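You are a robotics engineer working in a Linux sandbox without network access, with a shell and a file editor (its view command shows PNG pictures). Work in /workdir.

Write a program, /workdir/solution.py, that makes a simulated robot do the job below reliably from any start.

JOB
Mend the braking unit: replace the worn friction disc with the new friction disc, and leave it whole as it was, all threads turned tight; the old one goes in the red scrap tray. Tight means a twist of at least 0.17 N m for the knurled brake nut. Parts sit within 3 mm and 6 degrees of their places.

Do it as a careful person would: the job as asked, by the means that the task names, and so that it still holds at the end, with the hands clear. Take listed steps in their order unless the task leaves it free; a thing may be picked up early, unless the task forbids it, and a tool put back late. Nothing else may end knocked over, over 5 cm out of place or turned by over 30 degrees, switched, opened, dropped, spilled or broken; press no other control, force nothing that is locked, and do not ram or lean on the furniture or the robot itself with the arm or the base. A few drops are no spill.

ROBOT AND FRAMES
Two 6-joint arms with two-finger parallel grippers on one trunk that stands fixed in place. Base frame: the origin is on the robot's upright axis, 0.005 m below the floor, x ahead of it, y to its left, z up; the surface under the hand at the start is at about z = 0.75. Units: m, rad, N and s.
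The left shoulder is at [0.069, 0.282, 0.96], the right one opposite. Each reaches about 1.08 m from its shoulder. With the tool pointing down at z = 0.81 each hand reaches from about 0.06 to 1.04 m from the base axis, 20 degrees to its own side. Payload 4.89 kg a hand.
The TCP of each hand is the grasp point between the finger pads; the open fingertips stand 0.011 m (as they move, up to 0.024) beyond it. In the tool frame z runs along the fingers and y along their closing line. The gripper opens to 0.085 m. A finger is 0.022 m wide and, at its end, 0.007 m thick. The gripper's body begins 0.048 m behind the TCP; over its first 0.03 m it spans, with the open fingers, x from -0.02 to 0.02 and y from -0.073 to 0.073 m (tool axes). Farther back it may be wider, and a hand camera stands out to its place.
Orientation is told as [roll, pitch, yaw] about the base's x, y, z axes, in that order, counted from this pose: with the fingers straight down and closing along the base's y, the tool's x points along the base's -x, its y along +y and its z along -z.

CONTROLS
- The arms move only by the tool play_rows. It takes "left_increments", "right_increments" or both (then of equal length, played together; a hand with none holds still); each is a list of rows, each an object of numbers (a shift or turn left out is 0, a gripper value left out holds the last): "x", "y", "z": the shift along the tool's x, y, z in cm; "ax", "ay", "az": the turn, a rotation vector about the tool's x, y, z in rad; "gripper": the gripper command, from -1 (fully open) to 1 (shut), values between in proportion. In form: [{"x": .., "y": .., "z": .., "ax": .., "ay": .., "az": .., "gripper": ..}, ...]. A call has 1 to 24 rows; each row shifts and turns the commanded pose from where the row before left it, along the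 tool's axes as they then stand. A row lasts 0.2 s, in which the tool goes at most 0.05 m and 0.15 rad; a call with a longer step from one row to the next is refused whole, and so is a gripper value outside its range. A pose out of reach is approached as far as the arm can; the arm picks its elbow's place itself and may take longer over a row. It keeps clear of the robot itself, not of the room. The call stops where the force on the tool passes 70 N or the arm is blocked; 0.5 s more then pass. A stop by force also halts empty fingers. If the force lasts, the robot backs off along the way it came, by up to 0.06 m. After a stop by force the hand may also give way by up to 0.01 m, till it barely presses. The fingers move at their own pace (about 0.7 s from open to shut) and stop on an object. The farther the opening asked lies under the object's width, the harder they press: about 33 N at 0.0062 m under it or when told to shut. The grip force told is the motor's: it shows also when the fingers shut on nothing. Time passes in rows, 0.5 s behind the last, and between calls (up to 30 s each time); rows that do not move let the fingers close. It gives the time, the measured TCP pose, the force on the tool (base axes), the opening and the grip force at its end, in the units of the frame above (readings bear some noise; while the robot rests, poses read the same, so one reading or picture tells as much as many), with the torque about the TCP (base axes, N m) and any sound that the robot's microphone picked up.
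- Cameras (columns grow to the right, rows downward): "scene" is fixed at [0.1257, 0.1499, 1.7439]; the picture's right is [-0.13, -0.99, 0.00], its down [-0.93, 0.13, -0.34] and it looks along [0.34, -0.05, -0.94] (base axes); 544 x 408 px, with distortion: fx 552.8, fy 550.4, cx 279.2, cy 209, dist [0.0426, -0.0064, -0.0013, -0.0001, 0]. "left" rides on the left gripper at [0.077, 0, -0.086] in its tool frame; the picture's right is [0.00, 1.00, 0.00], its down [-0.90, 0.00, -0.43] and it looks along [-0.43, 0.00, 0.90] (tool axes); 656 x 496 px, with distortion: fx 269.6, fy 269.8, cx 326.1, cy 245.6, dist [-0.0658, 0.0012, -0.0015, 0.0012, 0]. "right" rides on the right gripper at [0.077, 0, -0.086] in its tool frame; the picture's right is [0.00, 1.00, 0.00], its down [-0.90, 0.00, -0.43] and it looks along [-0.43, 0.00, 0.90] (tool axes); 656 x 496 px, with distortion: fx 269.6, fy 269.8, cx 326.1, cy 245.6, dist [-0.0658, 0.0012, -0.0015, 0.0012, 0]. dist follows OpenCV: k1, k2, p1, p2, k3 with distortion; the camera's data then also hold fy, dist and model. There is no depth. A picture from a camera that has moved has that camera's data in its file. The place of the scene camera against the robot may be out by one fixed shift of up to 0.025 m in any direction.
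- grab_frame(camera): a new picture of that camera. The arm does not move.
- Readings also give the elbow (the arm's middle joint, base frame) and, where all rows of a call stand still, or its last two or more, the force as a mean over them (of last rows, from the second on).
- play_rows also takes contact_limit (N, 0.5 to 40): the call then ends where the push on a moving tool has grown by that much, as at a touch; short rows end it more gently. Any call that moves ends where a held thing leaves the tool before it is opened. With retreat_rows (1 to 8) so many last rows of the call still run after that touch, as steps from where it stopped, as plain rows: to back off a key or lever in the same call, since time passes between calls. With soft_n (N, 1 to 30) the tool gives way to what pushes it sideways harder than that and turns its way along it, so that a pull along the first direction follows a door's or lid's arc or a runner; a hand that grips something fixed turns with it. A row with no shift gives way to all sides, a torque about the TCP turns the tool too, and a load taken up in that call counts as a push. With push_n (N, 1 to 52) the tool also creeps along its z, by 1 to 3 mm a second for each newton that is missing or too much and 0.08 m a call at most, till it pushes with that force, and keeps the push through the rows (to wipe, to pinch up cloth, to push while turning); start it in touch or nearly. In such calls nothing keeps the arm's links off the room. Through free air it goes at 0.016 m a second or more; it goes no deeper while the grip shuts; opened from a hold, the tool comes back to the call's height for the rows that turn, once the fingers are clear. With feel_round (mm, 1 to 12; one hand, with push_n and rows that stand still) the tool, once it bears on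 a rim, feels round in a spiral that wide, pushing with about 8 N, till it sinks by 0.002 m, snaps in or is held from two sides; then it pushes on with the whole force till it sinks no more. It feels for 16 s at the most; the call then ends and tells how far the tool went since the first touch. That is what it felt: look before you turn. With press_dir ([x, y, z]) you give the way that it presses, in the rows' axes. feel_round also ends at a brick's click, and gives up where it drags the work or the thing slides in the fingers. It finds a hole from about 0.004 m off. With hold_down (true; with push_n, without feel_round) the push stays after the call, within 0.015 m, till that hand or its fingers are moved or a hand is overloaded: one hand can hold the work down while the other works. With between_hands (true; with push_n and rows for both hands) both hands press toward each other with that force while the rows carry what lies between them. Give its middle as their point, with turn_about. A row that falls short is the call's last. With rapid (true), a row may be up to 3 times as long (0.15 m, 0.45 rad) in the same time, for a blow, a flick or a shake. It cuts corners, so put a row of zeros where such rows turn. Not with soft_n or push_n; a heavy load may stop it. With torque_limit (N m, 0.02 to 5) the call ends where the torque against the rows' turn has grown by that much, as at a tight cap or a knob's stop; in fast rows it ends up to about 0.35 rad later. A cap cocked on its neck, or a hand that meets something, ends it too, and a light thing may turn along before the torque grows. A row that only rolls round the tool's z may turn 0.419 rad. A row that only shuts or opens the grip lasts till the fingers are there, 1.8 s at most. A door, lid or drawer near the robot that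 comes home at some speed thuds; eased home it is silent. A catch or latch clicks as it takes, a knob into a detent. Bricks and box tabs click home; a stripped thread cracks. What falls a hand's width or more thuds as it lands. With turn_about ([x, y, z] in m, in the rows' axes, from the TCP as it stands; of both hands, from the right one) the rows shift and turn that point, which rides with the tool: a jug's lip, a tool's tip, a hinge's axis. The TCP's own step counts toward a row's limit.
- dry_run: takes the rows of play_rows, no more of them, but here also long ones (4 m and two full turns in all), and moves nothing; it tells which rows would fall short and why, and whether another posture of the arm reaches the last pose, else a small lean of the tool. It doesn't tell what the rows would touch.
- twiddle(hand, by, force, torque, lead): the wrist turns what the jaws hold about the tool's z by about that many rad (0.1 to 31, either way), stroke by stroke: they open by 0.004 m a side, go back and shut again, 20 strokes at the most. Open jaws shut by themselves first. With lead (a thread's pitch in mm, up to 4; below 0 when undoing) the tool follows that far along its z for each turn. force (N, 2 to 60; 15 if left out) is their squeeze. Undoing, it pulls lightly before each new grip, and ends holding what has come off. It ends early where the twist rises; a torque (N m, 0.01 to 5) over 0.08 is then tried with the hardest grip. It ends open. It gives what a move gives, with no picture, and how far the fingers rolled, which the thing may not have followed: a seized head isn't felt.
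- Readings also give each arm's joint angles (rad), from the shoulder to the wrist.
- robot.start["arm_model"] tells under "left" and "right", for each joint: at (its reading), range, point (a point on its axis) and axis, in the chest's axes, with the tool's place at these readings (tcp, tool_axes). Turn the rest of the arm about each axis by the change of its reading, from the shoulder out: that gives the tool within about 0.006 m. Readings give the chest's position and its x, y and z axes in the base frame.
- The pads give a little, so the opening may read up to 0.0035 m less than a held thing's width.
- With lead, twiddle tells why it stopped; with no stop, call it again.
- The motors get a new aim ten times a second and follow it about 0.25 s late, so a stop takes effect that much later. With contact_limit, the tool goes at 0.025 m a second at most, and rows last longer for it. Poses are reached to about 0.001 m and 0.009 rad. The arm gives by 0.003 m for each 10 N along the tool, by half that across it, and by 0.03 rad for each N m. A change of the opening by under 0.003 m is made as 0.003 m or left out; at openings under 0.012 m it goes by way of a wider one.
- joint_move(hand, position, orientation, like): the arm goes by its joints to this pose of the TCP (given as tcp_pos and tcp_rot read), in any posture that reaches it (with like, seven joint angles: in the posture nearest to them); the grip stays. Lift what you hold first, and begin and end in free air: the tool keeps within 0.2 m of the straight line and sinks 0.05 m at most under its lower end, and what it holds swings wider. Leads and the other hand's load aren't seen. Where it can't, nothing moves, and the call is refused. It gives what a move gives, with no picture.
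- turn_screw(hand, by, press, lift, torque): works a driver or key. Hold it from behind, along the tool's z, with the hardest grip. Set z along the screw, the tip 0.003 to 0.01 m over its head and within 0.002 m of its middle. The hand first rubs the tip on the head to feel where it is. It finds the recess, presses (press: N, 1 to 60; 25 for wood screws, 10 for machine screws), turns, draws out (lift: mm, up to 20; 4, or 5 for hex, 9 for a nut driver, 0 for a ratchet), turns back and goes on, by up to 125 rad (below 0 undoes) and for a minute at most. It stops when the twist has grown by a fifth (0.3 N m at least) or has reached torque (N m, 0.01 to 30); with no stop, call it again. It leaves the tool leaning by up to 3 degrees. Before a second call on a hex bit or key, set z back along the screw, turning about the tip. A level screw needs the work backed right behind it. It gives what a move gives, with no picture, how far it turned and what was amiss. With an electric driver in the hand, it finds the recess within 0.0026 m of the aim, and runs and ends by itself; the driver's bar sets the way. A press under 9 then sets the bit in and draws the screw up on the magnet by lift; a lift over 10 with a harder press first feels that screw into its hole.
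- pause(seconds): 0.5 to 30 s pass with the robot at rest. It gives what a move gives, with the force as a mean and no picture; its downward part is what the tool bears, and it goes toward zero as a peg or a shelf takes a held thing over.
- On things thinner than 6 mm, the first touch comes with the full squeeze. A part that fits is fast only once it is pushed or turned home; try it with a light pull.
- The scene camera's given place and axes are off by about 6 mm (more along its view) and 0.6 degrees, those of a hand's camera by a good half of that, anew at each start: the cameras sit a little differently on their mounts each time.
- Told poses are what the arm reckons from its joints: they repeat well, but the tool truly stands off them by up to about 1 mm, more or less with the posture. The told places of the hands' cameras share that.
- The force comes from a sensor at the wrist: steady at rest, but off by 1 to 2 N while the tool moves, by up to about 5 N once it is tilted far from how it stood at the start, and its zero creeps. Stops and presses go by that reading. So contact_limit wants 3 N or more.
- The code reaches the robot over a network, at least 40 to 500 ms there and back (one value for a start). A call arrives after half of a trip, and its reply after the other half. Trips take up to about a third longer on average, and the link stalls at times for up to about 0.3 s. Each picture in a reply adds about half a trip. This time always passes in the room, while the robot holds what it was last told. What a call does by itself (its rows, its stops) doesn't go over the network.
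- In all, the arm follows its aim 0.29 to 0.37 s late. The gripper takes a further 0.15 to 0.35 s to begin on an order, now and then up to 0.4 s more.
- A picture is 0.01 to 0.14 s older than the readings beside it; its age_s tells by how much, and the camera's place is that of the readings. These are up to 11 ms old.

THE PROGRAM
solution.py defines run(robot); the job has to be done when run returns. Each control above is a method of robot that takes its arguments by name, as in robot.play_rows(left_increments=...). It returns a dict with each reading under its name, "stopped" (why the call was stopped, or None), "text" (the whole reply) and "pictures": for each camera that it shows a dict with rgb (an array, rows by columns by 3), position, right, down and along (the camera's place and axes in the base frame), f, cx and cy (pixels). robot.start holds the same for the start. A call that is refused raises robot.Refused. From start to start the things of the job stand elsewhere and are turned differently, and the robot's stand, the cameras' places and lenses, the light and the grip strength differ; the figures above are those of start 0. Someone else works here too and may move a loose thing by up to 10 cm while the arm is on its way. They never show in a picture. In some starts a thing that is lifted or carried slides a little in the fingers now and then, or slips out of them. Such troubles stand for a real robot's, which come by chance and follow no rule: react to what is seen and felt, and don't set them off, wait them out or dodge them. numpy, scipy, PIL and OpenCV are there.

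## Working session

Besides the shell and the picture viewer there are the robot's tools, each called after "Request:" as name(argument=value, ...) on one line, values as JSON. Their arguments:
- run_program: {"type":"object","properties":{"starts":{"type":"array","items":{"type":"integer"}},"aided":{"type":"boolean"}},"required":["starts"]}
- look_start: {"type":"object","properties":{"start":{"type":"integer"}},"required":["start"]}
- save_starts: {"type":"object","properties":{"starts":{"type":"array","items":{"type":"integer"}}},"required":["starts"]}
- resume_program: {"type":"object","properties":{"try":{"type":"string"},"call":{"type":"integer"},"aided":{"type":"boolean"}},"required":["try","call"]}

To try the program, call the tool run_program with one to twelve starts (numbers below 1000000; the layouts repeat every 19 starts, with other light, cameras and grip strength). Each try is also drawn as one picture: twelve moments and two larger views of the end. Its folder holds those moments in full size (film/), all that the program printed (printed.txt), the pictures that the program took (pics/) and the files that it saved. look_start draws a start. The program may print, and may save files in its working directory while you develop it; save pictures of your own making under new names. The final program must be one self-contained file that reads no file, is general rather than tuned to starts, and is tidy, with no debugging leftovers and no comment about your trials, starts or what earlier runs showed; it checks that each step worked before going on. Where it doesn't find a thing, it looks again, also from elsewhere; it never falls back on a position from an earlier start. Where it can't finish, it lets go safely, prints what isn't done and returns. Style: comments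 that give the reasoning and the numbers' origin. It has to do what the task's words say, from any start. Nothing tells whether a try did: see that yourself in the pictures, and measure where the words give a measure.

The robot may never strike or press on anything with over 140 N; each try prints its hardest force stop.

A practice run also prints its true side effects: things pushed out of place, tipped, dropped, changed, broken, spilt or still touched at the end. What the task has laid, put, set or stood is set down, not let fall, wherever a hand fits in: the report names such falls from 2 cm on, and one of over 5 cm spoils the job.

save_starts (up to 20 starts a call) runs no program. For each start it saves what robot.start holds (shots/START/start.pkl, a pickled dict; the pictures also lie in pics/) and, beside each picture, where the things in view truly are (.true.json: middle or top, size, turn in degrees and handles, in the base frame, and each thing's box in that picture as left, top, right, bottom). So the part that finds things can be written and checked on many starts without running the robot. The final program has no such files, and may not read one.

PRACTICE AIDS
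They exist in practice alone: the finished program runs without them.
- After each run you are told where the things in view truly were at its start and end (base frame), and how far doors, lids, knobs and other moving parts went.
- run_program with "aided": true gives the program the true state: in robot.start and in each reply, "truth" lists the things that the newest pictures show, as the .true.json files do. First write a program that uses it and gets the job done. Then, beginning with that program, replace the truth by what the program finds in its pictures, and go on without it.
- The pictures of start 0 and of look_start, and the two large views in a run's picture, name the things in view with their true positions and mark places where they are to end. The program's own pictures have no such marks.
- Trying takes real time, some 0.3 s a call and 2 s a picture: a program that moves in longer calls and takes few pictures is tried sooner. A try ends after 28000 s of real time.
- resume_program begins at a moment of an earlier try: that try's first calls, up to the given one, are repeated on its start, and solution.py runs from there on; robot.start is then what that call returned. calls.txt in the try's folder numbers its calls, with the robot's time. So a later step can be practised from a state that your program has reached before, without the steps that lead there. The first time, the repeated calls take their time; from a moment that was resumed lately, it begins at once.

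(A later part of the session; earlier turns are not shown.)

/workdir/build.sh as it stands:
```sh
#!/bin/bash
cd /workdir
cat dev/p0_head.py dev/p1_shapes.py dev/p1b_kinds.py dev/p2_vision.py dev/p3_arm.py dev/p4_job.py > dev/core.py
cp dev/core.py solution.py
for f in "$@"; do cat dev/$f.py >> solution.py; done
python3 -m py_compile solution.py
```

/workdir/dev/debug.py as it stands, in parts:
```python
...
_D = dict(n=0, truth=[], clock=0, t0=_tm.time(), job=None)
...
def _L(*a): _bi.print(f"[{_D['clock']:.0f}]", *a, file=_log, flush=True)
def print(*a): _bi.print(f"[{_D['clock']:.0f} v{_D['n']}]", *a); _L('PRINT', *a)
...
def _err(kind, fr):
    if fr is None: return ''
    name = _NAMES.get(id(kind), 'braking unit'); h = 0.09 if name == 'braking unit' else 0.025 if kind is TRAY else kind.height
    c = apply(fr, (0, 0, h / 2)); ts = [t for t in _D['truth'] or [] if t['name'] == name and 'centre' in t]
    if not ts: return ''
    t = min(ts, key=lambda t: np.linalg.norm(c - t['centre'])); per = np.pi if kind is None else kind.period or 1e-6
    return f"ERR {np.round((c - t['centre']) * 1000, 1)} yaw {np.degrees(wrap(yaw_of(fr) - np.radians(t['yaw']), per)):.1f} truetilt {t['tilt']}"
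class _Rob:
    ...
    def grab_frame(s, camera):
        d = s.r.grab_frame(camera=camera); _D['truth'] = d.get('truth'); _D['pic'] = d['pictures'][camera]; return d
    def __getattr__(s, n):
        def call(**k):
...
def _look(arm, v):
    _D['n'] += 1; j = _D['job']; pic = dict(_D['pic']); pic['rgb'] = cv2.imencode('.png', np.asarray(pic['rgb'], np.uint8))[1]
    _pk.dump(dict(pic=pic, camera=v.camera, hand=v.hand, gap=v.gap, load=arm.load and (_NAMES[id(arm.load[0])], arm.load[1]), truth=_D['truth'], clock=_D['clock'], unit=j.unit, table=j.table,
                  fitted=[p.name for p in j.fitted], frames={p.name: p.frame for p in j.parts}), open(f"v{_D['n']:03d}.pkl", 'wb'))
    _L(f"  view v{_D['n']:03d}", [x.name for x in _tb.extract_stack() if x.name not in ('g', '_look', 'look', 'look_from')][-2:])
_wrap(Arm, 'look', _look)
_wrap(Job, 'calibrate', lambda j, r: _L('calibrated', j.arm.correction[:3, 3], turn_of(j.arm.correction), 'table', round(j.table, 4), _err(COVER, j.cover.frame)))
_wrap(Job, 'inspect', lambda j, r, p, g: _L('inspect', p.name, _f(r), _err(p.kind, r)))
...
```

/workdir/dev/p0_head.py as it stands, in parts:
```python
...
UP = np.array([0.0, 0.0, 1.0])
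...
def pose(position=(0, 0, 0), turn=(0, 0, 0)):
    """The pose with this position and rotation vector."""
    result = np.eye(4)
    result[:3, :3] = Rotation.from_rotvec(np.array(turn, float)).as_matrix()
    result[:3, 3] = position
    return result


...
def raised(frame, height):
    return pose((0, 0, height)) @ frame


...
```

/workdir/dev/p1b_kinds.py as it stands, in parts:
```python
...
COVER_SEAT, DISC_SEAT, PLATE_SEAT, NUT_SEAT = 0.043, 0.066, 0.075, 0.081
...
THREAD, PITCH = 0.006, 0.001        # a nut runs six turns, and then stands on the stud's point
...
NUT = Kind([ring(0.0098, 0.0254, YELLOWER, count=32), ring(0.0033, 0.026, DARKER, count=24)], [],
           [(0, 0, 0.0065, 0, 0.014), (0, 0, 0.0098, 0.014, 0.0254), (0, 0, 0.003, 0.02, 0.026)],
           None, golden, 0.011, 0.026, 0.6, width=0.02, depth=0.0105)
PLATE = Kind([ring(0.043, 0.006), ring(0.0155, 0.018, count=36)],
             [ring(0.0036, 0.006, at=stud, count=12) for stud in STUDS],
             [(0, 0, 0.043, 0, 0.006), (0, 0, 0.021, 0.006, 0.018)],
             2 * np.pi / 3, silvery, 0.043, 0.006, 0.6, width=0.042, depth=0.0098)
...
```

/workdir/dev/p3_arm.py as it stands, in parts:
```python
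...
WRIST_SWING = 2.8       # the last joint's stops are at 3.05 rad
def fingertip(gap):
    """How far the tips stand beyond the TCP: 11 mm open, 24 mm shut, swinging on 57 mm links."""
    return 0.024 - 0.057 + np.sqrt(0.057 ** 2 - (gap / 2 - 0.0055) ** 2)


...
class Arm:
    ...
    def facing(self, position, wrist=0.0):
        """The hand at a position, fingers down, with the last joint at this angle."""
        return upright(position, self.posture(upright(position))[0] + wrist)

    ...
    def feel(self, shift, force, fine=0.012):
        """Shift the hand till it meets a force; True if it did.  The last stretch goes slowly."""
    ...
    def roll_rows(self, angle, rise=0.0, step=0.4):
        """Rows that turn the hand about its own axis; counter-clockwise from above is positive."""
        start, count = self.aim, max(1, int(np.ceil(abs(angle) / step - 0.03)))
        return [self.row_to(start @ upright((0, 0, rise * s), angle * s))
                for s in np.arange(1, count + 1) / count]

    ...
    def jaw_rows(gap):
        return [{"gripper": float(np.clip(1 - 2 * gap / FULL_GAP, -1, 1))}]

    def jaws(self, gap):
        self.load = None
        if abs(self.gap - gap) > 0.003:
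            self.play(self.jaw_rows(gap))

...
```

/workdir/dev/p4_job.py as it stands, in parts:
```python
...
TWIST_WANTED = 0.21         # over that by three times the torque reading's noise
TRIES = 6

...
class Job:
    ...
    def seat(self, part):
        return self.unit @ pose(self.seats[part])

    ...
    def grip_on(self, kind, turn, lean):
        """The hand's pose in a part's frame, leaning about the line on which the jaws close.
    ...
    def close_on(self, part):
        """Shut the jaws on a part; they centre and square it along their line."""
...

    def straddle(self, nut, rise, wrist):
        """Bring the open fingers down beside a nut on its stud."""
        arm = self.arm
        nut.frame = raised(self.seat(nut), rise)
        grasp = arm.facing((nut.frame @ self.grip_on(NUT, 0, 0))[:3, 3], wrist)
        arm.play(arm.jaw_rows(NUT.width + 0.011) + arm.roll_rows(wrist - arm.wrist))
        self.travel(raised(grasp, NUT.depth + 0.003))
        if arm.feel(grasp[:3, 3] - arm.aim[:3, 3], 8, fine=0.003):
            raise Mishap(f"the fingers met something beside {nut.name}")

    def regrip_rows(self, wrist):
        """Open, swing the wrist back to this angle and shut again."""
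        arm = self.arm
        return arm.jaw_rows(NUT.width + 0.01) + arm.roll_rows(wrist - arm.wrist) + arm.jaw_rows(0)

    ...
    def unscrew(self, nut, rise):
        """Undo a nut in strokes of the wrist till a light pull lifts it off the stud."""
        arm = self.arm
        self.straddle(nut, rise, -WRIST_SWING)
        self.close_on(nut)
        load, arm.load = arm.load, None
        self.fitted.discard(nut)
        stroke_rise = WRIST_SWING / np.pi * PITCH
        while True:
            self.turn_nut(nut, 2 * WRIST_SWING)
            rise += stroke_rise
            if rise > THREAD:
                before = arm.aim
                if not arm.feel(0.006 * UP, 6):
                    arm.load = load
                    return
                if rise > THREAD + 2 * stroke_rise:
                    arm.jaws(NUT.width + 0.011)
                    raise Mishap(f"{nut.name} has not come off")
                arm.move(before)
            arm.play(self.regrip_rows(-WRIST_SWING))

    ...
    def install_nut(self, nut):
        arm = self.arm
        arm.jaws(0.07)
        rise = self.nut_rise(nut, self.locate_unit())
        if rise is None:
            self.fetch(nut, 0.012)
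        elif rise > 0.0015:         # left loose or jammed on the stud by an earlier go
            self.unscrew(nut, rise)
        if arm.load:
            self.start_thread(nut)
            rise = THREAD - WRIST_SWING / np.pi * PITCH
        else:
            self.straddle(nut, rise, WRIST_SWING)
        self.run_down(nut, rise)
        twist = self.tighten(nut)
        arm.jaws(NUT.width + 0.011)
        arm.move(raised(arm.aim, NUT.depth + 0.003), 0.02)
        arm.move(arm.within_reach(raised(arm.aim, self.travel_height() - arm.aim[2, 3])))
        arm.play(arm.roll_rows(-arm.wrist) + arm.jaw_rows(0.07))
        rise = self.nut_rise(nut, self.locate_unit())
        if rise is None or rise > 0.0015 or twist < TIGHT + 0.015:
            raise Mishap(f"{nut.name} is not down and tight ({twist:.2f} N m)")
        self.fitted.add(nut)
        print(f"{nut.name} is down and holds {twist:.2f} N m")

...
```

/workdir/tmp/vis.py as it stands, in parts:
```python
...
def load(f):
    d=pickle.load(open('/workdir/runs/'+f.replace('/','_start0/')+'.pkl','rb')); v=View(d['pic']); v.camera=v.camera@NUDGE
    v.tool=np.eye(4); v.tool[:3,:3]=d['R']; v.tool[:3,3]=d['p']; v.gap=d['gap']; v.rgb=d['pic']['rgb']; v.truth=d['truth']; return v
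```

View /workdir/runs/011_start0/film.png

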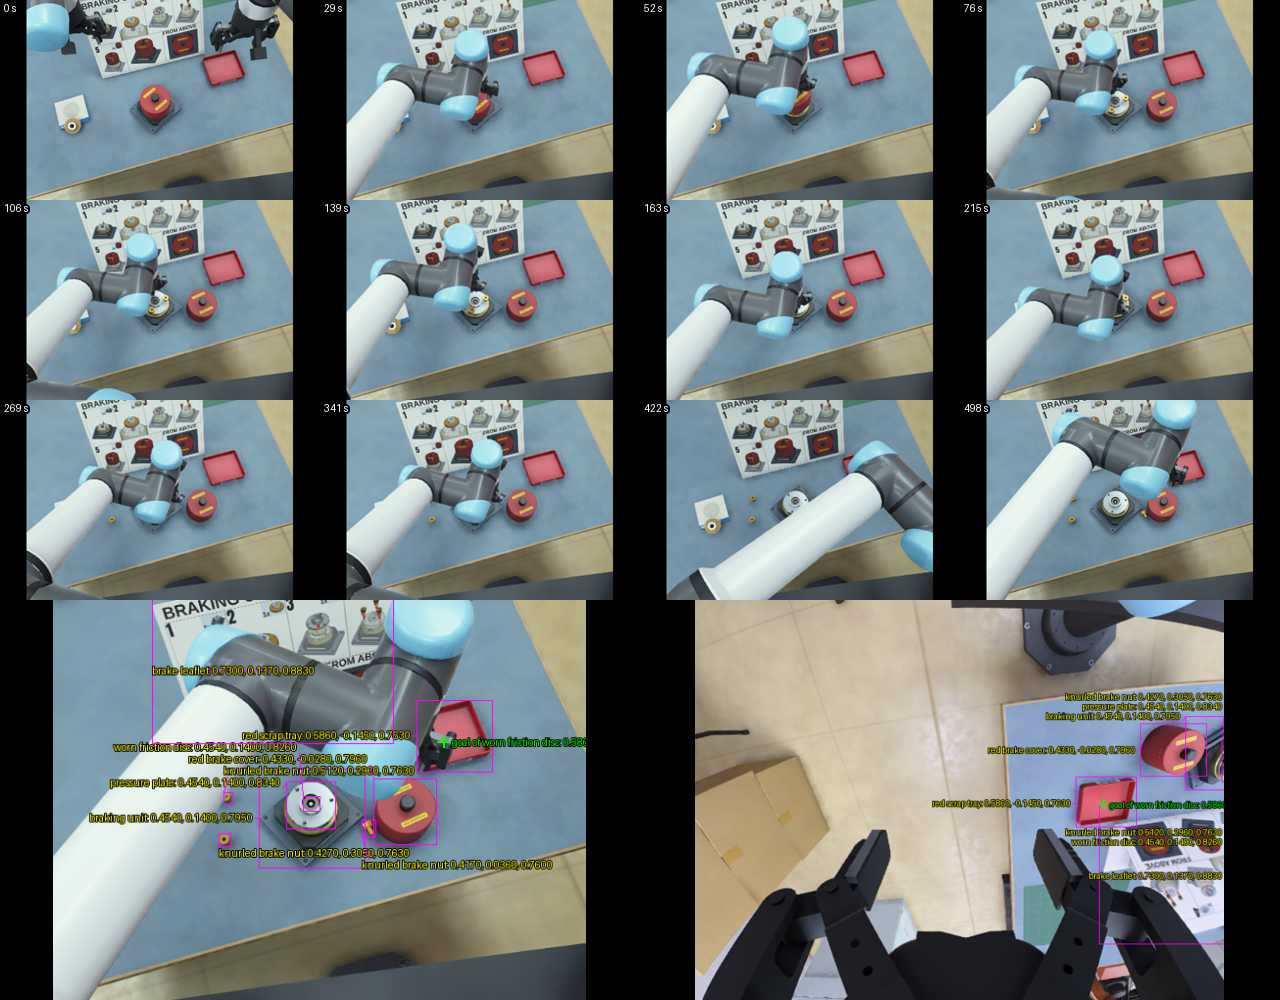

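View /workdir/runs/011_start1/film.png

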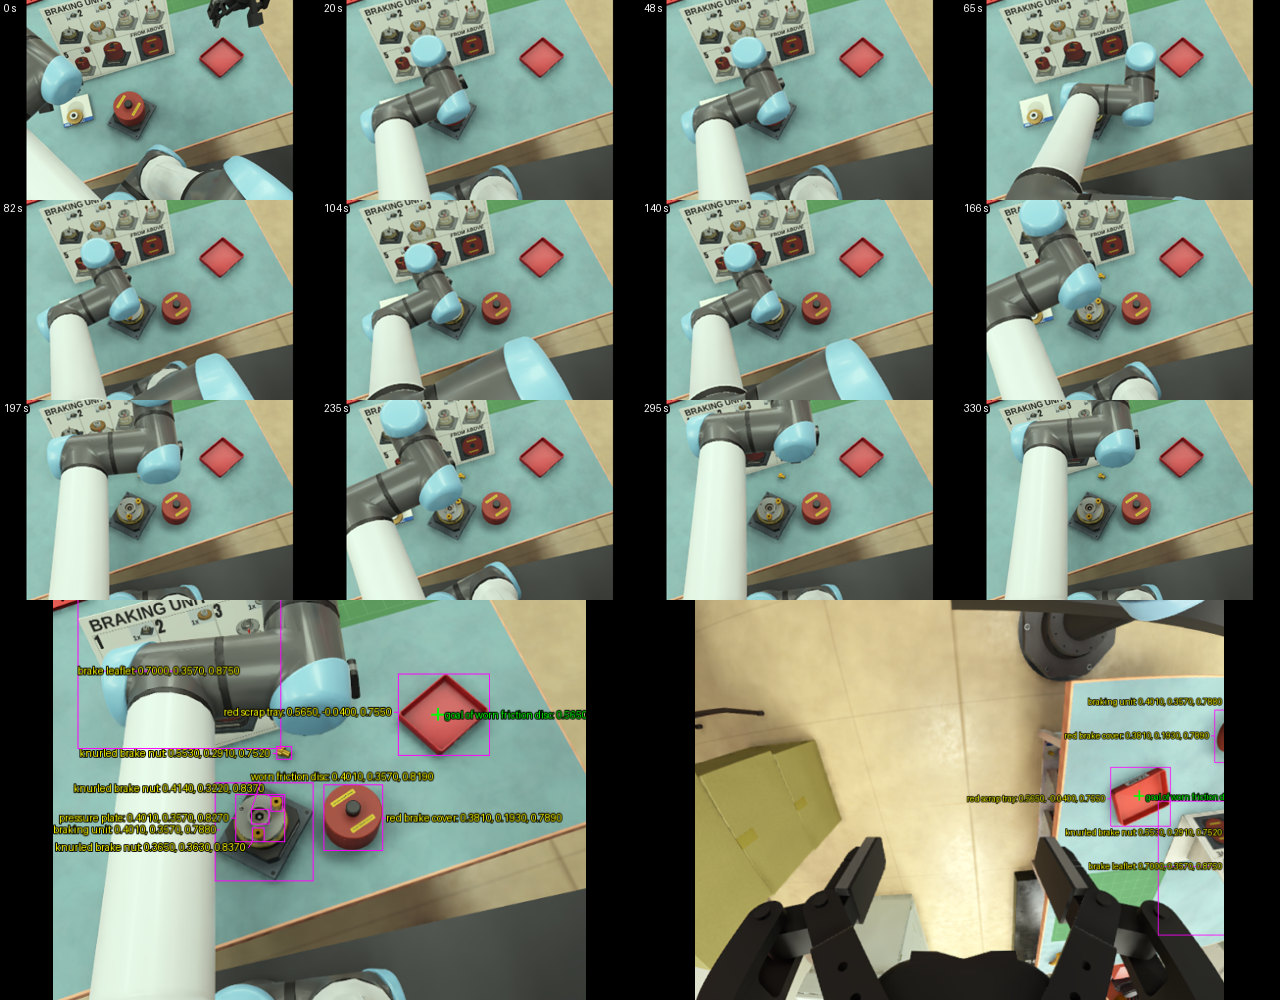

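```bash
cd /workdir && grep -E 'grip slid|closed|calibrated|spot' runs/011_start0/log.txt runs/011_start1/log.txt | cut -c1-200; nproc; free -g; python3 - <<'E'
import pickle
for f in ['runs/011_start0/v017.pkl','runs/011_start1/v014.pkl']:
    d=pickle.load(open(f,'rb'))
    for t in d['truth']: 
        if 'nut' in t['name']: print(t)
E
```

```text
runs/011_start0/log.txt:[36] calibrated [ 0.0003  0.0005 -0.0052] [-0.0052 -0.0001  0.0023] table 0.7497 ERR [-0.4  0.5 -0.3] yaw -0.0 truetilt 0
runs/011_start0/log.txt:[46] closed cover [ 0.0003  0.     -0.0991] y-29.8 t0.2
runs/011_start0/log.txt:[51] spot cover [ 0.4336 -0.0231  0.7497]
runs/011_start0/log.txt:[56] grip slid False [ 0.0001  0.0003 -0.0991] y-29.9 t0.2 q 0.84 ERR [-0.5  0.5  0.1] yaw -0.3 truetilt 0
runs/011_start0/log.txt:[80] closed nut 1 [-0.0004 -0.     -0.0389] y121.4 t0.2
runs/011_start0/log.txt:[141] spot nut 1 [0.5095 0.2967 0.7497]
runs/011_start0/log.txt:[146] grip slid False [-0.0016  0.0002 -0.0389] y121.4 t0.2 q 0.79 ERR [-1.2  0.8  0.3] yaw -0.0 truetilt 0
runs/011_start0/log.txt:[167] closed nut 2 [ 0.0002  0.     -0.0396] y124.1 t0.1
runs/011_start0/log.txt:[230] spot nut 2 [0.4254 0.3049 0.7497]
runs/011_start0/log.txt:[235] grip slid False [-0.0011  0.0002 -0.0396] y124.1 t0.1 q 0.85 ERR [-1.9  0.3 -0.5] yaw -0.0 truetilt 0
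runs/011_start0/log.txt:[256] closed nut 3 [-0.0001 -0.     -0.0397] y128.9 t0.0
runs/011_start0/log.txt:[337] closed nut 3 [-0.0003  0.     -0.0395] y128.8 t0.2
runs/011_start1/log.txt:[43] calibrated [-0.0006  0.0003 -0.0032] [0.     0.0015 0.0021] table 0.7436 ERR [ 0.6 -0.1  0.6] yaw 0.6 truetilt 0
runs/011_start1/log.txt:[54] closed cover [ 0.0002  0.     -0.0987] y-44.6 t0.2
runs/011_start1/log.txt:[58] spot cover [0.3815 0.1929 0.7436]
runs/011_start1/log.txt:[64] grip slid False [ 0.0001  0.0002 -0.0987] y-44.8 t0.2 q 0.97 ERR [ 0.3 -0.2  1. ] yaw -0.1 truetilt 0
runs/011_start1/log.txt:[87] closed nut 1 [-0.0005 -0.     -0.0394] y105.3 t0.2
runs/011_start1/log.txt:[150] spot nut 1 [0.5173 0.2366 0.7436]
2
               total        used        free      shared  buff/cache   available
Mem:               3           0           3           0           0           3
Swap:              0           0           0
{'name': 'knurled brake nut', 'centre': [0.512, 0.296, 0.763], 'size': [0.02, 0.02, 0.026], 'yaw': -111.0, 'tilt': 0, 'foot_top_z': [0.75, 0.776]}
{'name': 'knurled brake nut', 'centre': [0.427, 0.305, 0.763], 'size': [0.02, 0.02, 0.026], 'yaw': -106.0, 'tilt': 0, 'foot_top_z': [0.75, 0.776]}
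{'name': 'knurled brake nut', 'centre': [0.417, 0.036, 0.76], 'size': [0.02, 0.02, 0.026], 'yaw': -71.0, 'tilt': 90, 'foot_top_z': [0.746, 0.774]}
{'name': 'knurled brake nut', 'centre': [0.553, 0.291, 0.752], 'size': [0.02, 0.02, 0.026], 'yaw': -40.0, 'tilt': 90, 'foot_top_z': [0.74, 0.765]}
{'name': 'knurled brake nut', 'centre': [0.365, 0.363, 0.837], 'size': [0.02, 0.02, 0.026], 'yaw': -40.0, 'tilt': 0, 'foot_top_z': [0.824, 0.85]}
{'name': 'knurled brake nut', 'centre': [0.414, 0.322, 0.837], 'size': [0.02, 0.02, 0.026], 'yaw': -40.0, 'tilt': 0, 'foot_top_z': [0.824, 0.85]}
```

```bash
cd /workdir && awk -F'[][]' '$2>=517 && $2<=613' runs/011_start2/log.txt | cut -c1-260; cat tmp/mont.py
```

```text
[517]    . play_rows {'left_increments': 1} [0.5114, 0.0353, 0.7926] [-0.017, 0.024, -0.428] F [0.1, 0.1, 0.4] Tz 0.0 gap 0.0196 36.6 q6 0.044 
[517] closed nut 1 [-0.0005 -0.     -0.039 ] y75.1 t0.1
[519]    . play_rows {'left_increments': 4, 'contact_limit': 20} [0.5111, 0.0355, 0.805] [-0.017, 0.024, -0.428] F [0.4, -0.4, -0.8] Tz -0.02 gap 0.0196 36.4 q6 0.044 
[520]    . play_rows {'left_increments': 5} [0.5104, 0.0359, 0.916] [-0.018, 0.026, -0.428] F [0.5, -0.2, -1.3] Tz -0.03 gap 0.0196 36.6 q6 0.044 
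[523]    . play_rows {'left_increments': 10} [0.7026, 0.0859, 0.9152] [-0.005, 0.004, -0.251] F [0.4, -0.5, -0.4] Tz -0.02 gap 0.0196 36.7 q6 0.04 
[525]    . play_rows {'left_increments': 7} [0.7026, 0.0859, 0.9147] [0.006, 0.005, 2.51] F [0.2, 0.2, -0.4] Tz -0.01 gap 0.0196 36.7 q6 2.801 
[527]    . play_rows {'left_increments': 5} [0.7017, 0.0851, 0.8873] [-0.003, 0.003, 2.508] F [-0.3, -0.1, -0.3] Tz 0.01 gap 0.0196 36.6 q6 2.803 
[527]   view v050 ['start_thread', 'lower_on']
[527] grip slid False [-0.0006  0.0001 -0.039 ] y75.1 t0.1 q 0.91 ERR [ 0.4 -0.4 -0.8] yaw -0.0 truetilt 1
[527] unit True [0.6659 0.0911 0.7545] y-99.2 t0.0 q 0.71 ERR [-0.1  0.1  0.5] yaw -0.2 truetilt 0
[529]    . play_rows {'left_increments': 3} [0.7016, 0.0851, 0.8873] [-0.003, 0.001, 2.508] F [-0.6, -0.2, -0.2] Tz 0.0 gap 0.0196 36.8 q6 2.803 
[531]    . play_rows {'left_increments': 8, 'contact_limit': 5} [0.7015, 0.0858, 0.88] [-0.003, 0.001, 2.508] F [-0.1, 0.2, 0.8] Tz 0.0 gap 0.0192 37.1 q6 2.803 ["stopped in row 8 (left hand): the force on the tool changed by as much as was asked; the commande
[532]    . play_rows {'left_increments': 1} [0.7016, 0.0858, 0.88] [-0.004, 0.0, 2.508] F [-3.7, 1.5, 3.3] Tz 0.02 gap 0.0192 36.5 q6 2.803 
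[536]    . play_rows {'left_increments': 14, 'rapid': True, 'torque_limit': 0.12} [0.7016, 0.0854, 0.8794] [0.002, 0.0, -3.091] F [-0.1, 0.9, 2.9] Tz 0.02 gap 0.0192 36.6 q6 -2.798 
[537]    . play_rows {'left_increments': 1} [0.7016, 0.0854, 0.8794] [0.004, 0.0, -3.089] F [0.5, 0.1, 0.8] Tz -0.02 gap 0.0192 36.6 q6 -2.794 
[538]    . play_rows {'left_increments': 4, 'contact_limit': 5} [0.7016, 0.0854, 0.8794] [0.003, 0.0, -3.088] F [0.2, -0.1, -0.6] Tz -0.02 gap 0.0192 37.2 q6 -2.793 ["stopped in row 4 (left hand): the force on the tool changed by as much as was asked; the comm
[539]    . play_rows {'left_increments': 1} [0.7016, 0.0854, 0.8794] [0.003, 0.0, -3.088] F [0.4, -0.4, 0.1] Tz -0.01 gap 0.0192 37.3 q6 -2.793 
[544]    . play_rows {'left_increments': 16} [0.7021, 0.0854, 0.8791] [-0.002, 0.003, 2.506] F [1.8, 0.9, -0.2] Tz 0.02 gap 0.0199 36.8 q6 2.801 
[548]    . play_rows {'left_increments': 14, 'rapid': True, 'torque_limit': 0.1} [0.7024, 0.0854, 0.8783] [0.0, 0.0, -3.098] F [0.3, -0.1, -0.7] Tz 0.0 gap 0.0199 36.8 q6 -2.803 
[554]    . play_rows {'left_increments': 16} [0.7023, 0.0853, 0.8786] [-0.004, 0.0, 2.503] F [0.5, 0.3, 0.6] Tz -0.02 gap 0.0199 36.8 q6 2.798 
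[557]    . play_rows {'left_increments': 14, 'rapid': True, 'torque_limit': 0.1} [0.7024, 0.0855, 0.8777] [0.002, 0.0, -3.095] F [0.6, -0.2, 0.1] Tz 0.01 gap 0.0199 36.4 q6 -2.8 
[562]    . play_rows {'left_increments': 16} [0.7022, 0.0855, 0.8775] [-0.002, 0.0, 2.509] F [0.6, -0.2, 0.1] Tz 0.02 gap 0.0192 36.9 q6 2.803 
[566]    . play_rows {'left_increments': 14, 'rapid': True, 'torque_limit': 0.1} [0.7019, 0.0855, 0.8764] [0.0, 0.0, -3.094] F [0.0, -0.1, 0.0] Tz 0.01 gap 0.0192 37.0 q6 -2.801 
[571]    . play_rows {'left_increments': 16} [0.7017, 0.0856, 0.8764] [-0.004, 0.005, 2.512] F [0.4, 0.1, -0.2] Tz 0.02 gap 0.0196 36.3 q6 2.806 
[575]    . play_rows {'left_increments': 14, 'rapid': True, 'torque_limit': 0.1} [0.702, 0.0854, 0.8756] [0.002, 0.0, -3.091] F [0.1, -0.1, 0.1] Tz 0.0 gap 0.0196 36.8 q6 -2.798 
[580]    . play_rows {'left_increments': 16} [0.7019, 0.0856, 0.8754] [0.0, 0.002, 2.51] F [0.4, -0.4, -0.4] Tz 0.01 gap 0.0199 36.6 q6 2.805 
[584]    . play_rows {'left_increments': 14, 'rapid': True, 'torque_limit': 0.1} [0.7017, 0.0853, 0.8746] [0.0, 0.002, -3.094] F [0.0, -0.5, -0.2] Tz 0.01 gap 0.0199 36.8 q6 -2.8 
[589]    . play_rows {'left_increments': 16} [0.7017, 0.0855, 0.8743] [-0.004, 0.0, 2.503] F [1.2, 1.9, -0.1] Tz 0.0 gap 0.0196 36.9 q6 2.798 
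[594]    . play_rows {'left_increments': 24, 'rapid': False, 'torque_limit': 0.1} [0.7023, 0.085, 0.8737] [0.002, -0.005, -0.857] F [-0.7, -1.3, 0.0] Tz -0.04 gap 0.0196 36.9 q6 -0.562 
[597]    . play_rows {'left_increments': 16, 'rapid': False, 'torque_limit': 0.1} [0.7021, 0.0849, 0.8735] [0.001, -0.002, -1.6] F [-0.2, -0.3, -0.4] Tz -0.11 gap 0.0196 36.7 q6 -1.306 ['stopped in row 7 (left hand): the torque grew by the amount asked; the co
[599]    . play_rows {'left_increments': 6} [0.702, 0.0849, 0.8735] [0.002, -0.002, -1.293] F [0.7, -0.1, 0.0] Tz -0.01 gap 0.0304 0.2 q6 -0.998 
[601]    . play_rows {'left_increments': 1} [0.7022, 0.0849, 0.8736] [0.002, -0.002, -1.293] F [0.0, 0.5, 1.1] Tz -0.01 gap 0.0199 37.1 q6 -0.998 
[602]    . play_rows {'left_increments': 1, 'rapid': False} [0.7022, 0.0849, 0.8736] [0.002, -0.002, -1.34] F [0.1, 0.3, 0.3] Tz 0.11 gap 0.0199 36.1 q6 -1.045 
[603]    . play_rows {'left_increments': 1, 'rapid': False} [0.7022, 0.0849, 0.8735] [0.0, -0.002, -1.386] F [-0.6, -0.4, 0.2] Tz 0.14 gap 0.0199 37.2 q6 -1.091 
[604]    . play_rows {'left_increments': 1, 'rapid': False} [0.7022, 0.0849, 0.8735] [0.0, -0.002, -1.436] F [-0.7, -0.2, 1.2] Tz 0.16 gap 0.0199 36.8 q6 -1.143 
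[605]    . play_rows {'left_increments': 1, 'rapid': False} [0.7021, 0.0849, 0.8735] [0.0, -0.002, -1.487] F [1.1, -0.1, -0.3] Tz 0.22 gap 0.0199 37.1 q6 -1.192 
[606]    . play_rows {'left_increments': 1, 'rapid': False} [0.7021, 0.085, 0.8735] [0.0, -0.002, -1.534] F [0.4, 0.2, -0.3] Tz 0.2 gap 0.0199 37.1 q6 -1.239 
[607]    . play_rows {'left_increments': 1} [0.7021, 0.0849, 0.8735] [0.0, -0.002, -1.545] F [0.5, 0.2, -0.7] Tz -0.01 gap 0.0308 0.1 q6 -1.25 
[608]    . play_rows {'left_increments': 2} [0.7023, 0.0849, 0.8877] [0.0, -0.002, -1.545] F [0.4, -0.1, -0.5] Tz -0.03 gap 0.0308 0.1 q6 -1.25 
[609]    . play_rows {'left_increments': 2} [0.7023, 0.085, 0.9003] [0.0, -0.002, -1.545] F [-0.1, -0.1, -0.7] Tz -0.03 gap 0.0308 0.1 q6 -1.25 
[612]    . play_rows {'left_increments': 5} [0.7023, 0.085, 0.9003] [0.002, -0.002, -0.294] F [0.1, -0.2, -0.7] Tz -0.03 gap 0.07 0.1 q6 0.002 
[613]    . play_rows {'left_increments': 5} [0.6659, 0.0911, 0.9005] [0.0, -0.002, -0.302] F [0.5, 0.0, -0.1] Tz -0.01 gap 0.07 0.1 q6 0.0 
[613]   view v051 ['install_nut', 'locate_unit']
[613] unit True [0.6657 0.0913 0.7545] y-99.3 t0.0 q 0.68 ERR [-0.3  0.3  0.5] yaw -0.3 truetilt 0
[613] rise nut 1 -0.21
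[613] PRINT nut 1 is down and holds 0.21 N m
[613] === done fit and tighten nut 1 real 668
import sys,cv2,numpy as np,pickle
# usage: mont.py out cols scale [rot] files...
out,cols,sc=sys.argv[1],int(sys.argv[2]),float(sys.argv[3])
fs=sys.argv[4:]; rot=False; crop=None
while fs[0]=='rot' or fs[0].startswith('crop='):
    if fs[0]=='rot': rot=True
    else: crop=list(map(int,fs[0][5:].split(',')))
    fs=fs[1:]
ims=[]
for f in fs:
    im=cv2.imread(f) if not f.endswith('pkl') else pickle.load(open(f,'rb'))['pic']['rgb'][...,::-1].copy()
    if crop: im=im[crop[1]:crop[3],crop[0]:crop[2]]
    if rot: im=im[::-1,::-1].copy()
    im=cv2.resize(im,None,fx=sc,fy=sc,interpolation=cv2.INTER_CUBIC if sc>1 else cv2.INTER_AREA)
    if ims and im.shape!=ims[0].shape: im=cv2.resize(im,ims[0].shape[1::-1])
    cv2.putText(im,f.split('/')[-1],(3,14),0,0.5,(0,255,255),1); ims.append(im)
while len(ims)%cols: ims.append(ims[0]*0)
cv2.imwrite(out,np.vstack([np.hstack(ims[i:i+cols]) for i in range(0,len(ims),cols)]))
```

```bash
cd /workdir && python3 - <<'E'
import re
p='dev/p4_job.py'; s=open(p).read()
s=s.replace('''    def straddle(self, nut, rise, wrist):
        """Bring the open fingers down beside a nut on its stud."""
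        arm = self.arm
        nut.frame = raised(self.seat(nut), rise)
        grasp = arm.facing((nut.frame @ self.grip_on(NUT, 0, 0))[:3, 3], wrist)
''','''    def turning_height(self):
        """The TCP's height at which the fingertips sweep 3 mm over the plate's collar."""
        return self.table + PLATE_SEAT + PLATE.height + 0.003 + fingertip(NUT.width)

    def straddle(self, nut, wrist):
        """Bring the open fingers down beside a nut on its stud."""
        arm = self.arm
        grasp = arm.facing((*self.seat(nut)[:2, 3], self.turning_height()), wrist)
''')
s=s.replace('''        return arm.jaw_rows(NUT.width + 0.01) + arm.roll_rows(wrist - arm.wrist) + arm.jaw_rows(0)''',
'''        swing = arm.roll_rows(wrist - arm.wrist, self.turning_height() - arm.aim[2, 3])
        return arm.jaw_rows(NUT.width + 0.01) + swing + arm.jaw_rows(0)''')
s=s.replace('''        self.straddle(nut, rise, -WRIST_SWING)
        self.close_on(nut)
        load, arm.load = arm.load, None
''','''        self.straddle(nut, -WRIST_SWING)
        arm.jaws(0)
''')
s=s.replace('''                before = arm.aim
                if not arm.feel(0.006 * UP, 6):
                    arm.load = load
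                    return''','''                before, nut.frame = arm.aim, raised(self.seat(nut), min(rise, THREAD + stroke_rise))
                if not arm.feel(0.006 * UP, 6):
                    arm.load = NUT, pose((0, 0, nut.frame[2, 3] - before[2, 3]))
                    return''')
s=s.replace("self.straddle(nut, rise, WRIST_SWING)","self.straddle(nut, WRIST_SWING)")
open(p,'w').write(s)
p='dev/p1b_kinds.py'; s=open(p).read()
s=s.replace("width=0.02, depth=0.0105","width=0.02, depth=0.016")
open(p,'w').write(s)
p='dev/debug.py'; s=open(p).read()
s=s.replace("""            return d
        return call""","""            j = _D['job']
            if j and j.arm.load and d.get('truth'):
                h = pose(d['left_tcp_pos'], Rotation.from_euler('xyz', d['left_tcp_rot']).as_rotvec()); old = _D['truth']; _D['truth'] = d['truth']
                _L('   . held', _err(j.arm.load[0], h @ j.arm.load[1])); _D['truth'] = old
            return d
        return call""")
open(p,'w').write(s)
p='tmp/mont.py'; s=open(p).read()
s=s.replace("pickle.load(open(f,'rb'))['pic']['rgb'][...,::-1].copy()","cv2.imdecode(pickle.load(open(f,'rb'))['pic']['rgb'],1)[...,::-1].copy()").replace("f.split('/')[-1]","'/'.join(f.split('/')[-2:])")
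open(p,'w').write(s)
E
sed -i 's/^TRIES = 6/TRIES = 4/' dev/p4_job.py; ./build.sh debug
```

```text
(no output)
```

Request:
run_program(starts=[3,4,5,6,7,8,9,10,11,13,14,18], aided=true)

```text
start 3: the program ran to its end; ended at 661 s after 328 calls; force stops 0; side effects: none; picture: runs/012_start3/film.png
truly, at the start (base frame, m): braking unit middle [0.732, 0.141, 0.787], turned -111.0 degrees; new friction disc middle [0.829, 0.314, 0.759], turned -147.0 degrees; red brake cover middle [0.732, 0.141, 0.831], turned -111.0 degrees; red scrap tray top [0.617, -0.187, 0.746], turned -124.0 degrees; red scrap tray middle [0.617, -0.187, 0.754], turned -124.0 degrees
truly, at the end (base frame, m): braking unit middle [0.732, 0.141, 0.787], turned -111.0 degrees; new friction disc middle [0.732, 0.141, 0.818], turned -172.0 degrees; pressure plate middle [0.524, 0.074, 0.751], turned -122.0 degrees; knurled brake nut middle [0.708, 0.33, 0.755], turned -170.0 degrees; knurled brake nut middle [0.656, 0.291, 0.755], turned -175.0 degrees; knurled brake nut middle [0.568, 0.161, 0.755], turned 177.0 degrees; red brake cover middle [0.644, 0.001, 0.788], turned -124.0 degrees; worn friction disc middle [0.618, -0.186, 0.756], turned -133.0 degrees; red scrap tray top [0.617, -0.187, 0.746], turned -124.0 degrees; brake leaflet middle [0.955, -0.005, 0.875], turned -133.0 degrees; red scrap tray middle [0.617, -0.187, 0.754], turned -124.0 degrees; spares board middle [0.889, 0.296, 0.746], turned -121.0 degrees
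[362 v17] take the pressure plate off: the fingers met something beside the pressure plate
[537 v51] fit the pressure plate: the pressure plate is not to be seen
[576 v62] fit the pressure plate: the pressure plate is not to be seen
[616 v73] fit the pressure plate: the pressure plate is not to be seen
[656 v84] fit the pressure plate: the pressure plate is not to be seen
[656 v84] Not done: fit the pressure plate; fit and tighten nut 1; fit and tighten nut 2; fit and tighten nut 3; fit the cover; take the hand away

start 4: the program ran to its end; ended at 947 s after 467 calls; force stops 0; side effects: none; picture: runs/012_start4/film.png
truly, at the start (base frame, m): braking unit middle [0.441, 0.107, 0.796], turned -166.0 degrees; new friction disc middle [0.568, 0.371, 0.767], turned 80.0 degrees; red brake cover middle [0.441, 0.107, 0.84], turned -166.0 degrees; red scrap tray top [0.541, -0.203, 0.755], turned -91.0 degrees; red scrap tray middle [0.541, -0.203, 0.763], turned -91.0 degrees; brake leaflet middle [0.712, 0.014, 0.884], turned -88.0 degrees; spares board middle [0.503, 0.336, 0.755], turned -91.0 degrees
truly, at the end (base frame, m): braking unit middle [0.441, 0.107, 0.796], turned -166.0 degrees; red brake cover middle [0.441, 0.107, 0.841], turned -166.0 degrees; worn friction disc middle [0.542, -0.205, 0.765], turned 176.0 degrees; red scrap tray top [0.541, -0.203, 0.755], turned -91.0 degrees; brake leaflet middle [0.712, 0.014, 0.884], turned -88.0 degrees; spares board middle [0.503, 0.336, 0.755], turned -91.0 degrees; red scrap tray middle [0.541, -0.203, 0.763], turned -91.0 degrees
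[618 v51] nut 1 is down and holds 0.22 N m
[664 v64] fit and tighten nut 2: nut 2 has slid in the fingers
[798 v71] nut 2 is down and holds 0.21 N m
[907 v77] nut 3 is down and holds 0.23 N m
[947 v83] Done: the new disc is in, the nuts are tight, the cover is on, the worn disc is in the tray.

start 5: the program ran to its end; ended at 864 s after 422 calls; force stops 0; side effects: none; picture: runs/012_start5/film.png
truly, at the start (base frame, m): braking unit middle [0.47, 0.04, 0.787], turned -88.0 degrees; new friction disc middle [0.582, 0.281, 0.76], turned 131.0 degrees; red brake cover middle [0.47, 0.04, 0.831], turned -88.0 degrees; red scrap tray top [0.537, -0.295, 0.746], turned -99.0 degrees; red scrap tray middle [0.537, -0.295, 0.755], turned -99.0 degrees; brake leaflet middle [0.745, -0.118, 0.875], turned -100.0 degrees; spares board middle [0.603, 0.318, 0.746], turned -119.0 degrees
truly, at the end (base frame, m): braking unit middle [0.47, 0.04, 0.787], turned -88.0 degrees; red brake cover middle [0.47, 0.04, 0.832], turned -88.0 degrees; worn friction disc middle [0.537, -0.296, 0.756], turned -106.0 degrees; red scrap tray top [0.537, -0.295, 0.746], turned -99.0 degrees; brake leaflet middle [0.745, -0.118, 0.875], turned -100.0 degrees; spares board middle [0.603, 0.318, 0.746], turned -119.0 degrees
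[608 v53] nut 1 is down and holds 0.23 N m
[719 v59] nut 2 is down and holds 0.22 N m
[825 v65] nut 3 is down and holds 0.22 N m
[864 v71] Done: the new disc is in, the nuts are tight, the cover is on, the worn disc is in the tray.

start 6: the program ran to its end; ended at 145 s after 82 calls; force stops 0; side effects: none; picture: runs/012_start6/film.png
truly, at the start (base frame, m): braking unit middle [0.735, 0.148, 0.786], turned -158.0 degrees; new friction disc middle [0.732, 0.4, 0.751], turned -155.0 degrees; red brake cover middle [0.735, 0.148, 0.83], turned -158.0 degrees; red scrap tray top [0.635, -0.174, 0.745], turned -120.0 degrees; red scrap tray middle [0.635, -0.174, 0.754], turned -120.0 degrees; spares board middle [0.836, 0.312, 0.745], turned -106.0 degrees; brake leaflet middle [0.867, -0.148, 0.874], turned -121.0 degrees
truly, at the end (base frame, m): braking unit middle [0.735, 0.148, 0.786], turned -158.0 degrees; new friction disc middle [0.732, 0.4, 0.751], turned -155.0 degrees; red brake cover middle [0.735, 0.148, 0.83], turned -158.0 degrees; red scrap tray top [0.635, -0.174, 0.745], turned -120.0 degrees; spares board middle [0.836, 0.312, 0.745], turned -106.0 degrees; brake leaflet middle [0.867, -0.148, 0.874], turned -121.0 degrees; red scrap tray middle [0.635, -0.174, 0.754], turned -120.0 degrees
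[55 v8] take the cover off: the cover catches on something
[82 v15] take the cover off: the unit is not to be seen
[111 v22] take the cover off: the unit is not to be seen
[139 v29] take the cover off: the unit is not to be seen
[139 v29] Not done: take the cover off; find the nuts; undo nut 1; undo nut 2; undo nut 3; take the pressure plate off; put the worn disc in the scrap tray; fit the new disc; fit the pressure plate; fit and tighten nut 1; fit and tighten nut 2; fit and tighten nut 3; fit the cover; take the hand away

start 7: the program ran to its end; ended at 706 s after 328 calls; force stops 0; side effects: none; picture: runs/012_start7/film.png
truly, at the start (base frame, m): braking unit middle [0.47, 0.11, 0.795], turned -124.0 degrees; new friction disc middle [0.53, 0.404, 0.767], turned 25.0 degrees; red brake cover middle [0.47, 0.11, 0.839], turned -124.0 degrees; red scrap tray top [0.532, -0.15, 0.754], turned -89.0 degrees; brake leaflet middle [0.723, 0.16, 0.882], turned -96.0 degrees; red scrap tray middle [0.532, -0.15, 0.762], turned -89.0 degrees; spares board middle [0.519, 0.462, 0.754], turned -76.0 degrees
truly, at the end (base frame, m): braking unit middle [0.47, 0.11, 0.795], turned -124.0 degrees; new friction disc middle [0.469, 0.11, 0.826], turned -4.0 degrees; pressure plate middle [0.322, 0.186, 0.759], turned -121.0 degrees; knurled brake nut middle [0.382, -0.03, 0.763], turned 144.0 degrees; knurled brake nut middle [0.334, 0.01, 0.763], turned 134.0 degrees; knurled brake nut middle [0.306, 0.09, 0.763], turned 153.0 degrees; red brake cover middle [0.45, 0.274, 0.796], turned -104.0 degrees; worn friction disc middle [0.533, -0.151, 0.764], turned -142.0 degrees; red scrap tray top [0.532, -0.15, 0.754], turned -89.0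 degrees; red scrap tray middle [0.532, -0.15, 0.762], turned -89.0 degrees; brake leaflet middle [0.723, 0.16, 0.882], turned -96.0 degrees
[559 v51] fit the pressure plate: the pressure plate is not to be seen
[606 v63] fit the pressure plate: the pressure plate is not to be seen
[654 v75] fit the pressure plate: the pressure plate is not to be seen
[700 v87] fit the pressure plate: the pressure plate is not to be seen
[700 v87] Not done: fit the pressure plate; fit and tighten nut 1; fit and tighten nut 2; fit and tighten nut 3; fit the cover; take the hand away

start 8: the program ran to its end; ended at 515 s after 251 calls; force stops 0; side effects: none; picture: runs/012_start8/film.png
truly, at the start (base frame, m): braking unit middle [0.898, 0.172, 0.792], turned 165.0 degrees; new friction disc middle [1.108, 0.232, 0.765], turned -2.0 degrees; red brake cover middle [0.898, 0.172, 0.836], turned 165.0 degrees; red scrap tray top [0.737, -0.184, 0.751], turned -140.0 degrees; red scrap tray middle [0.737, -0.184, 0.759], turned -140.0 degrees
truly, at the end (base frame, m): braking unit middle [0.898, 0.172, 0.792], turned 165.0 degrees; new friction disc middle [1.108, 0.232, 0.765], turned -2.0 degrees; pressure plate middle [0.565, -0.104, 0.756], turned 138.0 degrees; knurled brake nut middle [0.67, 0.008, 0.76], turned 78.0 degrees; knurled brake nut middle [0.673, 0.072, 0.76], turned 81.0 degrees; knurled brake nut middle [0.641, -0.048, 0.76], turned 68.0 degrees; red brake cover middle [0.81, 0.033, 0.793], turned 155.0 degrees; worn friction disc middle [0.737, -0.184, 0.761], turned 140.0 degrees; red scrap tray top [0.737, -0.184, 0.751], turned -140.0 degrees; spares board middle [1.121, 0.231, 0.751], turned -139.0 degrees; brake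 leaflet middle [1.054, -0.153, 0.879], turned -140.0 degrees
[454 v38] fit the new disc: the new disc has been moved
[472 v42] fit the new disc: the new disc has been moved
[491 v46] fit the new disc: the new disc has been moved
[509 v50] fit the new disc: the new disc has been moved
[509 v50] Not done: fit the new disc; fit the pressure plate; fit and tighten nut 1; fit and tighten nut 2; fit and tighten nut 3; fit the cover; take the hand away

start 9: the program ran to its end; ended at 918 s after 413 calls; force stops 0; side effects: none; picture: runs/012_start9/film.png
truly, at the start (base frame, m): braking unit middle [0.719, 0.079, 0.796], turned -129.0 degrees; new friction disc middle [0.75, 0.492, 0.769], turned 56.0 degrees; red brake cover middle [0.719, 0.079, 0.84], turned -129.0 degrees; red scrap tray top [0.908, -0.102, 0.755], turned -69.0 degrees; spares board middle [0.765, 0.458, 0.755], turned -112.0 degrees
truly, at the end (base frame, m): braking unit middle [0.718, 0.079, 0.796], turned -129.0 degrees; red brake cover middle [0.719, 0.079, 0.841], turned -129.0 degrees; worn friction disc middle [0.906, -0.103, 0.765], turned -136.0 degrees; red scrap tray top [0.908, -0.102, 0.755], turned -69.0 degrees; brake leaflet middle [1.009, 0.235, 0.884], turned -83.0 degrees; red scrap tray middle [0.908, -0.102, 0.764], turned -69.0 degrees
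[640 v51] nut 1 is down and holds 0.21 N m
[756 v57] nut 2 is down and holds 0.22 N m
[874 v63] nut 3 is down and holds 0.24 N m
[917 v69] Done: the new disc is in, the nuts are tight, the cover is on, the worn disc is in the tray.

start 10: the program ran to its end; ended at 1001 s after 437 calls; force stops 0; side effects: none; picture: runs/012_start10/film.png
truly, at the start (base frame, m): braking unit middle [0.399, 0.305, 0.793], turned -102.0 degrees; new friction disc middle [0.512, 0.495, 0.766], turned -22.0 degrees; red brake cover middle [0.399, 0.305, 0.837], turned -102.0 degrees; red scrap tray top [0.568, -0.11, 0.752], turned -91.0 degrees; spares board middle [0.528, 0.47, 0.752], turned -103.0 degrees; red scrap tray middle [0.568, -0.11, 0.761], turned -91.0 degrees; brake leaflet middle [0.754, 0.087, 0.881], turned -92.0 degrees
truly, at the end (base frame, m): braking unit middle [0.399, 0.305, 0.793], turned -101.0 degrees; red brake cover middle [0.399, 0.305, 0.839], turned -101.0 degrees; worn friction disc middle [0.569, -0.11, 0.762], turned -141.0 degrees; red scrap tray top [0.568, -0.11, 0.752], turned -91.0 degrees; spares board middle [0.528, 0.47, 0.752], turned -103.0 degrees
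[28 v6] find the unit: the pictures of the cover do not agree
[710 v58] nut 1 is down and holds 0.22 N m
[838 v64] nut 2 is down and holds 0.22 N m
[957 v70] nut 3 is down and holds 0.23 N m
[1001 v76] Done: the new disc is in, the nuts are tight, the cover is on, the worn disc is in the tray.

start 11: the program ran to its end; ended at 126 s after 82 calls; force stops 0; side effects: none; picture: runs/012_start11/film.png
truly, at the start (base frame, m): braking unit middle [0.673, 0.13, 0.78], turned -139.0 degrees; new friction disc middle [0.788, 0.408, 0.753], turned -119.0 degrees; red brake cover middle [0.673, 0.13, 0.824], turned -139.0 degrees; red scrap tray top [0.794, -0.17, 0.739], turned -74.0 degrees; spares board middle [0.798, 0.443, 0.739], turned -100.0 degrees; red scrap tray middle [0.794, -0.17, 0.748], turned -74.0 degrees
truly, at the end (base frame, m): braking unit middle [0.673, 0.13, 0.78], turned -139.0 degrees; new friction disc middle [0.788, 0.408, 0.753], turned -119.0 degrees; red brake cover middle [0.673, 0.13, 0.824], turned -139.0 degrees; red scrap tray top [0.794, -0.17, 0.739], turned -74.0 degrees; brake leaflet middle [1.021, 0.18, 0.868], turned -97.0 degrees; red scrap tray middle [0.794, -0.17, 0.748], turned -74.0 degrees; spares board middle [0.798, 0.443, 0.739], turned -100.0 degrees
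[50 v8] take the cover off: the cover catches on something
[73 v15] take the cover off: the unit is not to be seen
[97 v22] take the cover off: the unit is not to be seen
[120 v29] take the cover off: the unit is not to be seen
[120 v29] Not done: take the cover off; find the nuts; undo nut 1; undo nut 2; undo nut 3; take the pressure plate off; put the worn disc in the scrap tray; fit the new disc; fit the pressure plate; fit and tighten nut 1; fit and tighten nut 2; fit and tighten nut 3; fit the cover; take the hand away

start 13: the program ran to its end; ended at 522 s after 266 calls; force stops 0; side effects: none; picture: runs/012_start13/film.png
truly, at the start (base frame, m): braking unit middle [0.671, 0.086, 0.782], turned -136.0 degrees; new friction disc middle [0.97, 0.362, 0.755], turned -77.0 degrees; red brake cover middle [0.671, 0.086, 0.826], turned -136.0 degrees; red scrap tray top [0.631, -0.134, 0.741], turned -135.0 degrees; red scrap tray middle [0.631, -0.134, 0.75], turned -135.0 degrees
truly, at the end (base frame, m): braking unit middle [0.671, 0.086, 0.782], turned -136.0 degrees; new friction disc middle [0.97, 0.362, 0.755], turned -77.0 degrees; pressure plate middle [0.795, 0.242, 0.746], turned -122.0 degrees; knurled brake nut middle [0.516, 0.029, 0.75], turned 140.0 degrees; knurled brake nut middle [0.5, -0.031, 0.75], turned 131.0 degrees; knurled brake nut middle [0.504, 0.093, 0.75], turned 146.0 degrees; red brake cover middle [0.652, 0.249, 0.783], turned -121.0 degrees; worn friction disc middle [0.631, -0.134, 0.751], turned -152.0 degrees; red scrap tray top [0.631, -0.134, 0.741], turned -135.0 degrees; red scrap tray middle [0.631, -0.134, 0.75], turned -135.0 degrees; brake leaflet middle [0.945, 0.041,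 0.87], turned -129.0 degrees
[445 v37] fit the new disc: the new disc is not to be seen
[469 v44] fit the new disc: the new disc is not to be seen
[493 v51] fit the new disc: the new disc is not to be seen
[517 v58] fit the new disc: the new disc is not to be seen
[517 v58] Not done: fit the new disc; fit the pressure plate; fit and tighten nut 1; fit and tighten nut 2; fit and tighten nut 3; fit the cover; take the hand away

start 14: the program ran to its end; ended at 959 s after 463 calls; force stops 0; side effects: none; picture: runs/012_start14/film.png
truly, at the start (base frame, m): braking unit middle [0.633, 0.184, 0.799], turned -135.0 degrees; new friction disc middle [0.628, 0.355, 0.772], turned 126.0 degrees; red brake cover middle [0.633, 0.184, 0.843], turned -135.0 degrees; red scrap tray top [0.719, -0.223, 0.758], turned -108.0 degrees; spares board middle [0.624, 0.391, 0.758], turned -75.0 degrees; red scrap tray middle [0.719, -0.223, 0.766], turned -108.0 degrees; brake leaflet middle [0.885, 0.108, 0.887], turned -86.0 degrees
truly, at the end (base frame, m): braking unit middle [0.633, 0.184, 0.799], turned -135.0 degrees; red brake cover middle [0.633, 0.184, 0.844], turned -135.0 degrees; worn friction disc middle [0.72, -0.224, 0.768], turned -161.0 degrees; red scrap tray top [0.719, -0.223, 0.758], turned -108.0 degrees; brake leaflet middle [0.885, 0.108, 0.887], turned -86.0 degrees; spares board middle [0.624, 0.391, 0.758], turned -75.0 degrees
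[634 v51] nut 1 is down and holds 0.23 N m
[786 v57] nut 2 is down and holds 0.26 N m
[918 v65] nut 3 is down and holds 0.22 N m
[959 v71] Done: the new disc is in, the nuts are tight, the cover is on, the worn disc is in the tray.

start 18: the program ran to its end; ended at 133 s after 88 calls; force stops 0; side effects: none; picture: runs/012_start18/film.png
truly, at the start (base frame, m): braking unit middle [0.885, 0.162, 0.791], turned -120.0 degrees; new friction disc middle [1.066, 0.261, 0.764], turned 124.0 degrees; red brake cover middle [0.885, 0.162, 0.835], turned -120.0 degrees; red scrap tray top [0.615, -0.197, 0.75], turned -145.0 degrees; red scrap tray middle [0.615, -0.197, 0.758], turned -145.0 degrees; brake leaflet middle [0.942, -0.172, 0.878], turned -142.0 degrees
truly, at the end (base frame, m): braking unit middle [0.885, 0.162, 0.791], turned -120.0 degrees; red brake cover middle [0.886, 0.162, 0.836], turned -120.0 degrees; red scrap tray top [0.615, -0.197, 0.75], turned -145.0 degrees; spares board middle [1.069, 0.208, 0.75], turned -146.0 degrees; brake leaflet middle [0.942, -0.172, 0.878], turned -142.0 degrees
[55 v8] take the cover off: the cover catches on something
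[80 v15] take the cover off: the unit is not to be seen
[104 v22] take the cover off: the unit is not to be seen
[128 v29] take the cover off: the unit is not to be seen
[128 v29] Not done: take the cover off; find the nuts; undo nut 1; undo nut 2; undo nut 3; take the pressure plate off; put the worn disc in the scrap tray; fit the new disc; fit the pressure plate; fit and tighten nut 1; fit and tighten nut 2; fit and tighten nut 3; fit the cover; take the hand away
```

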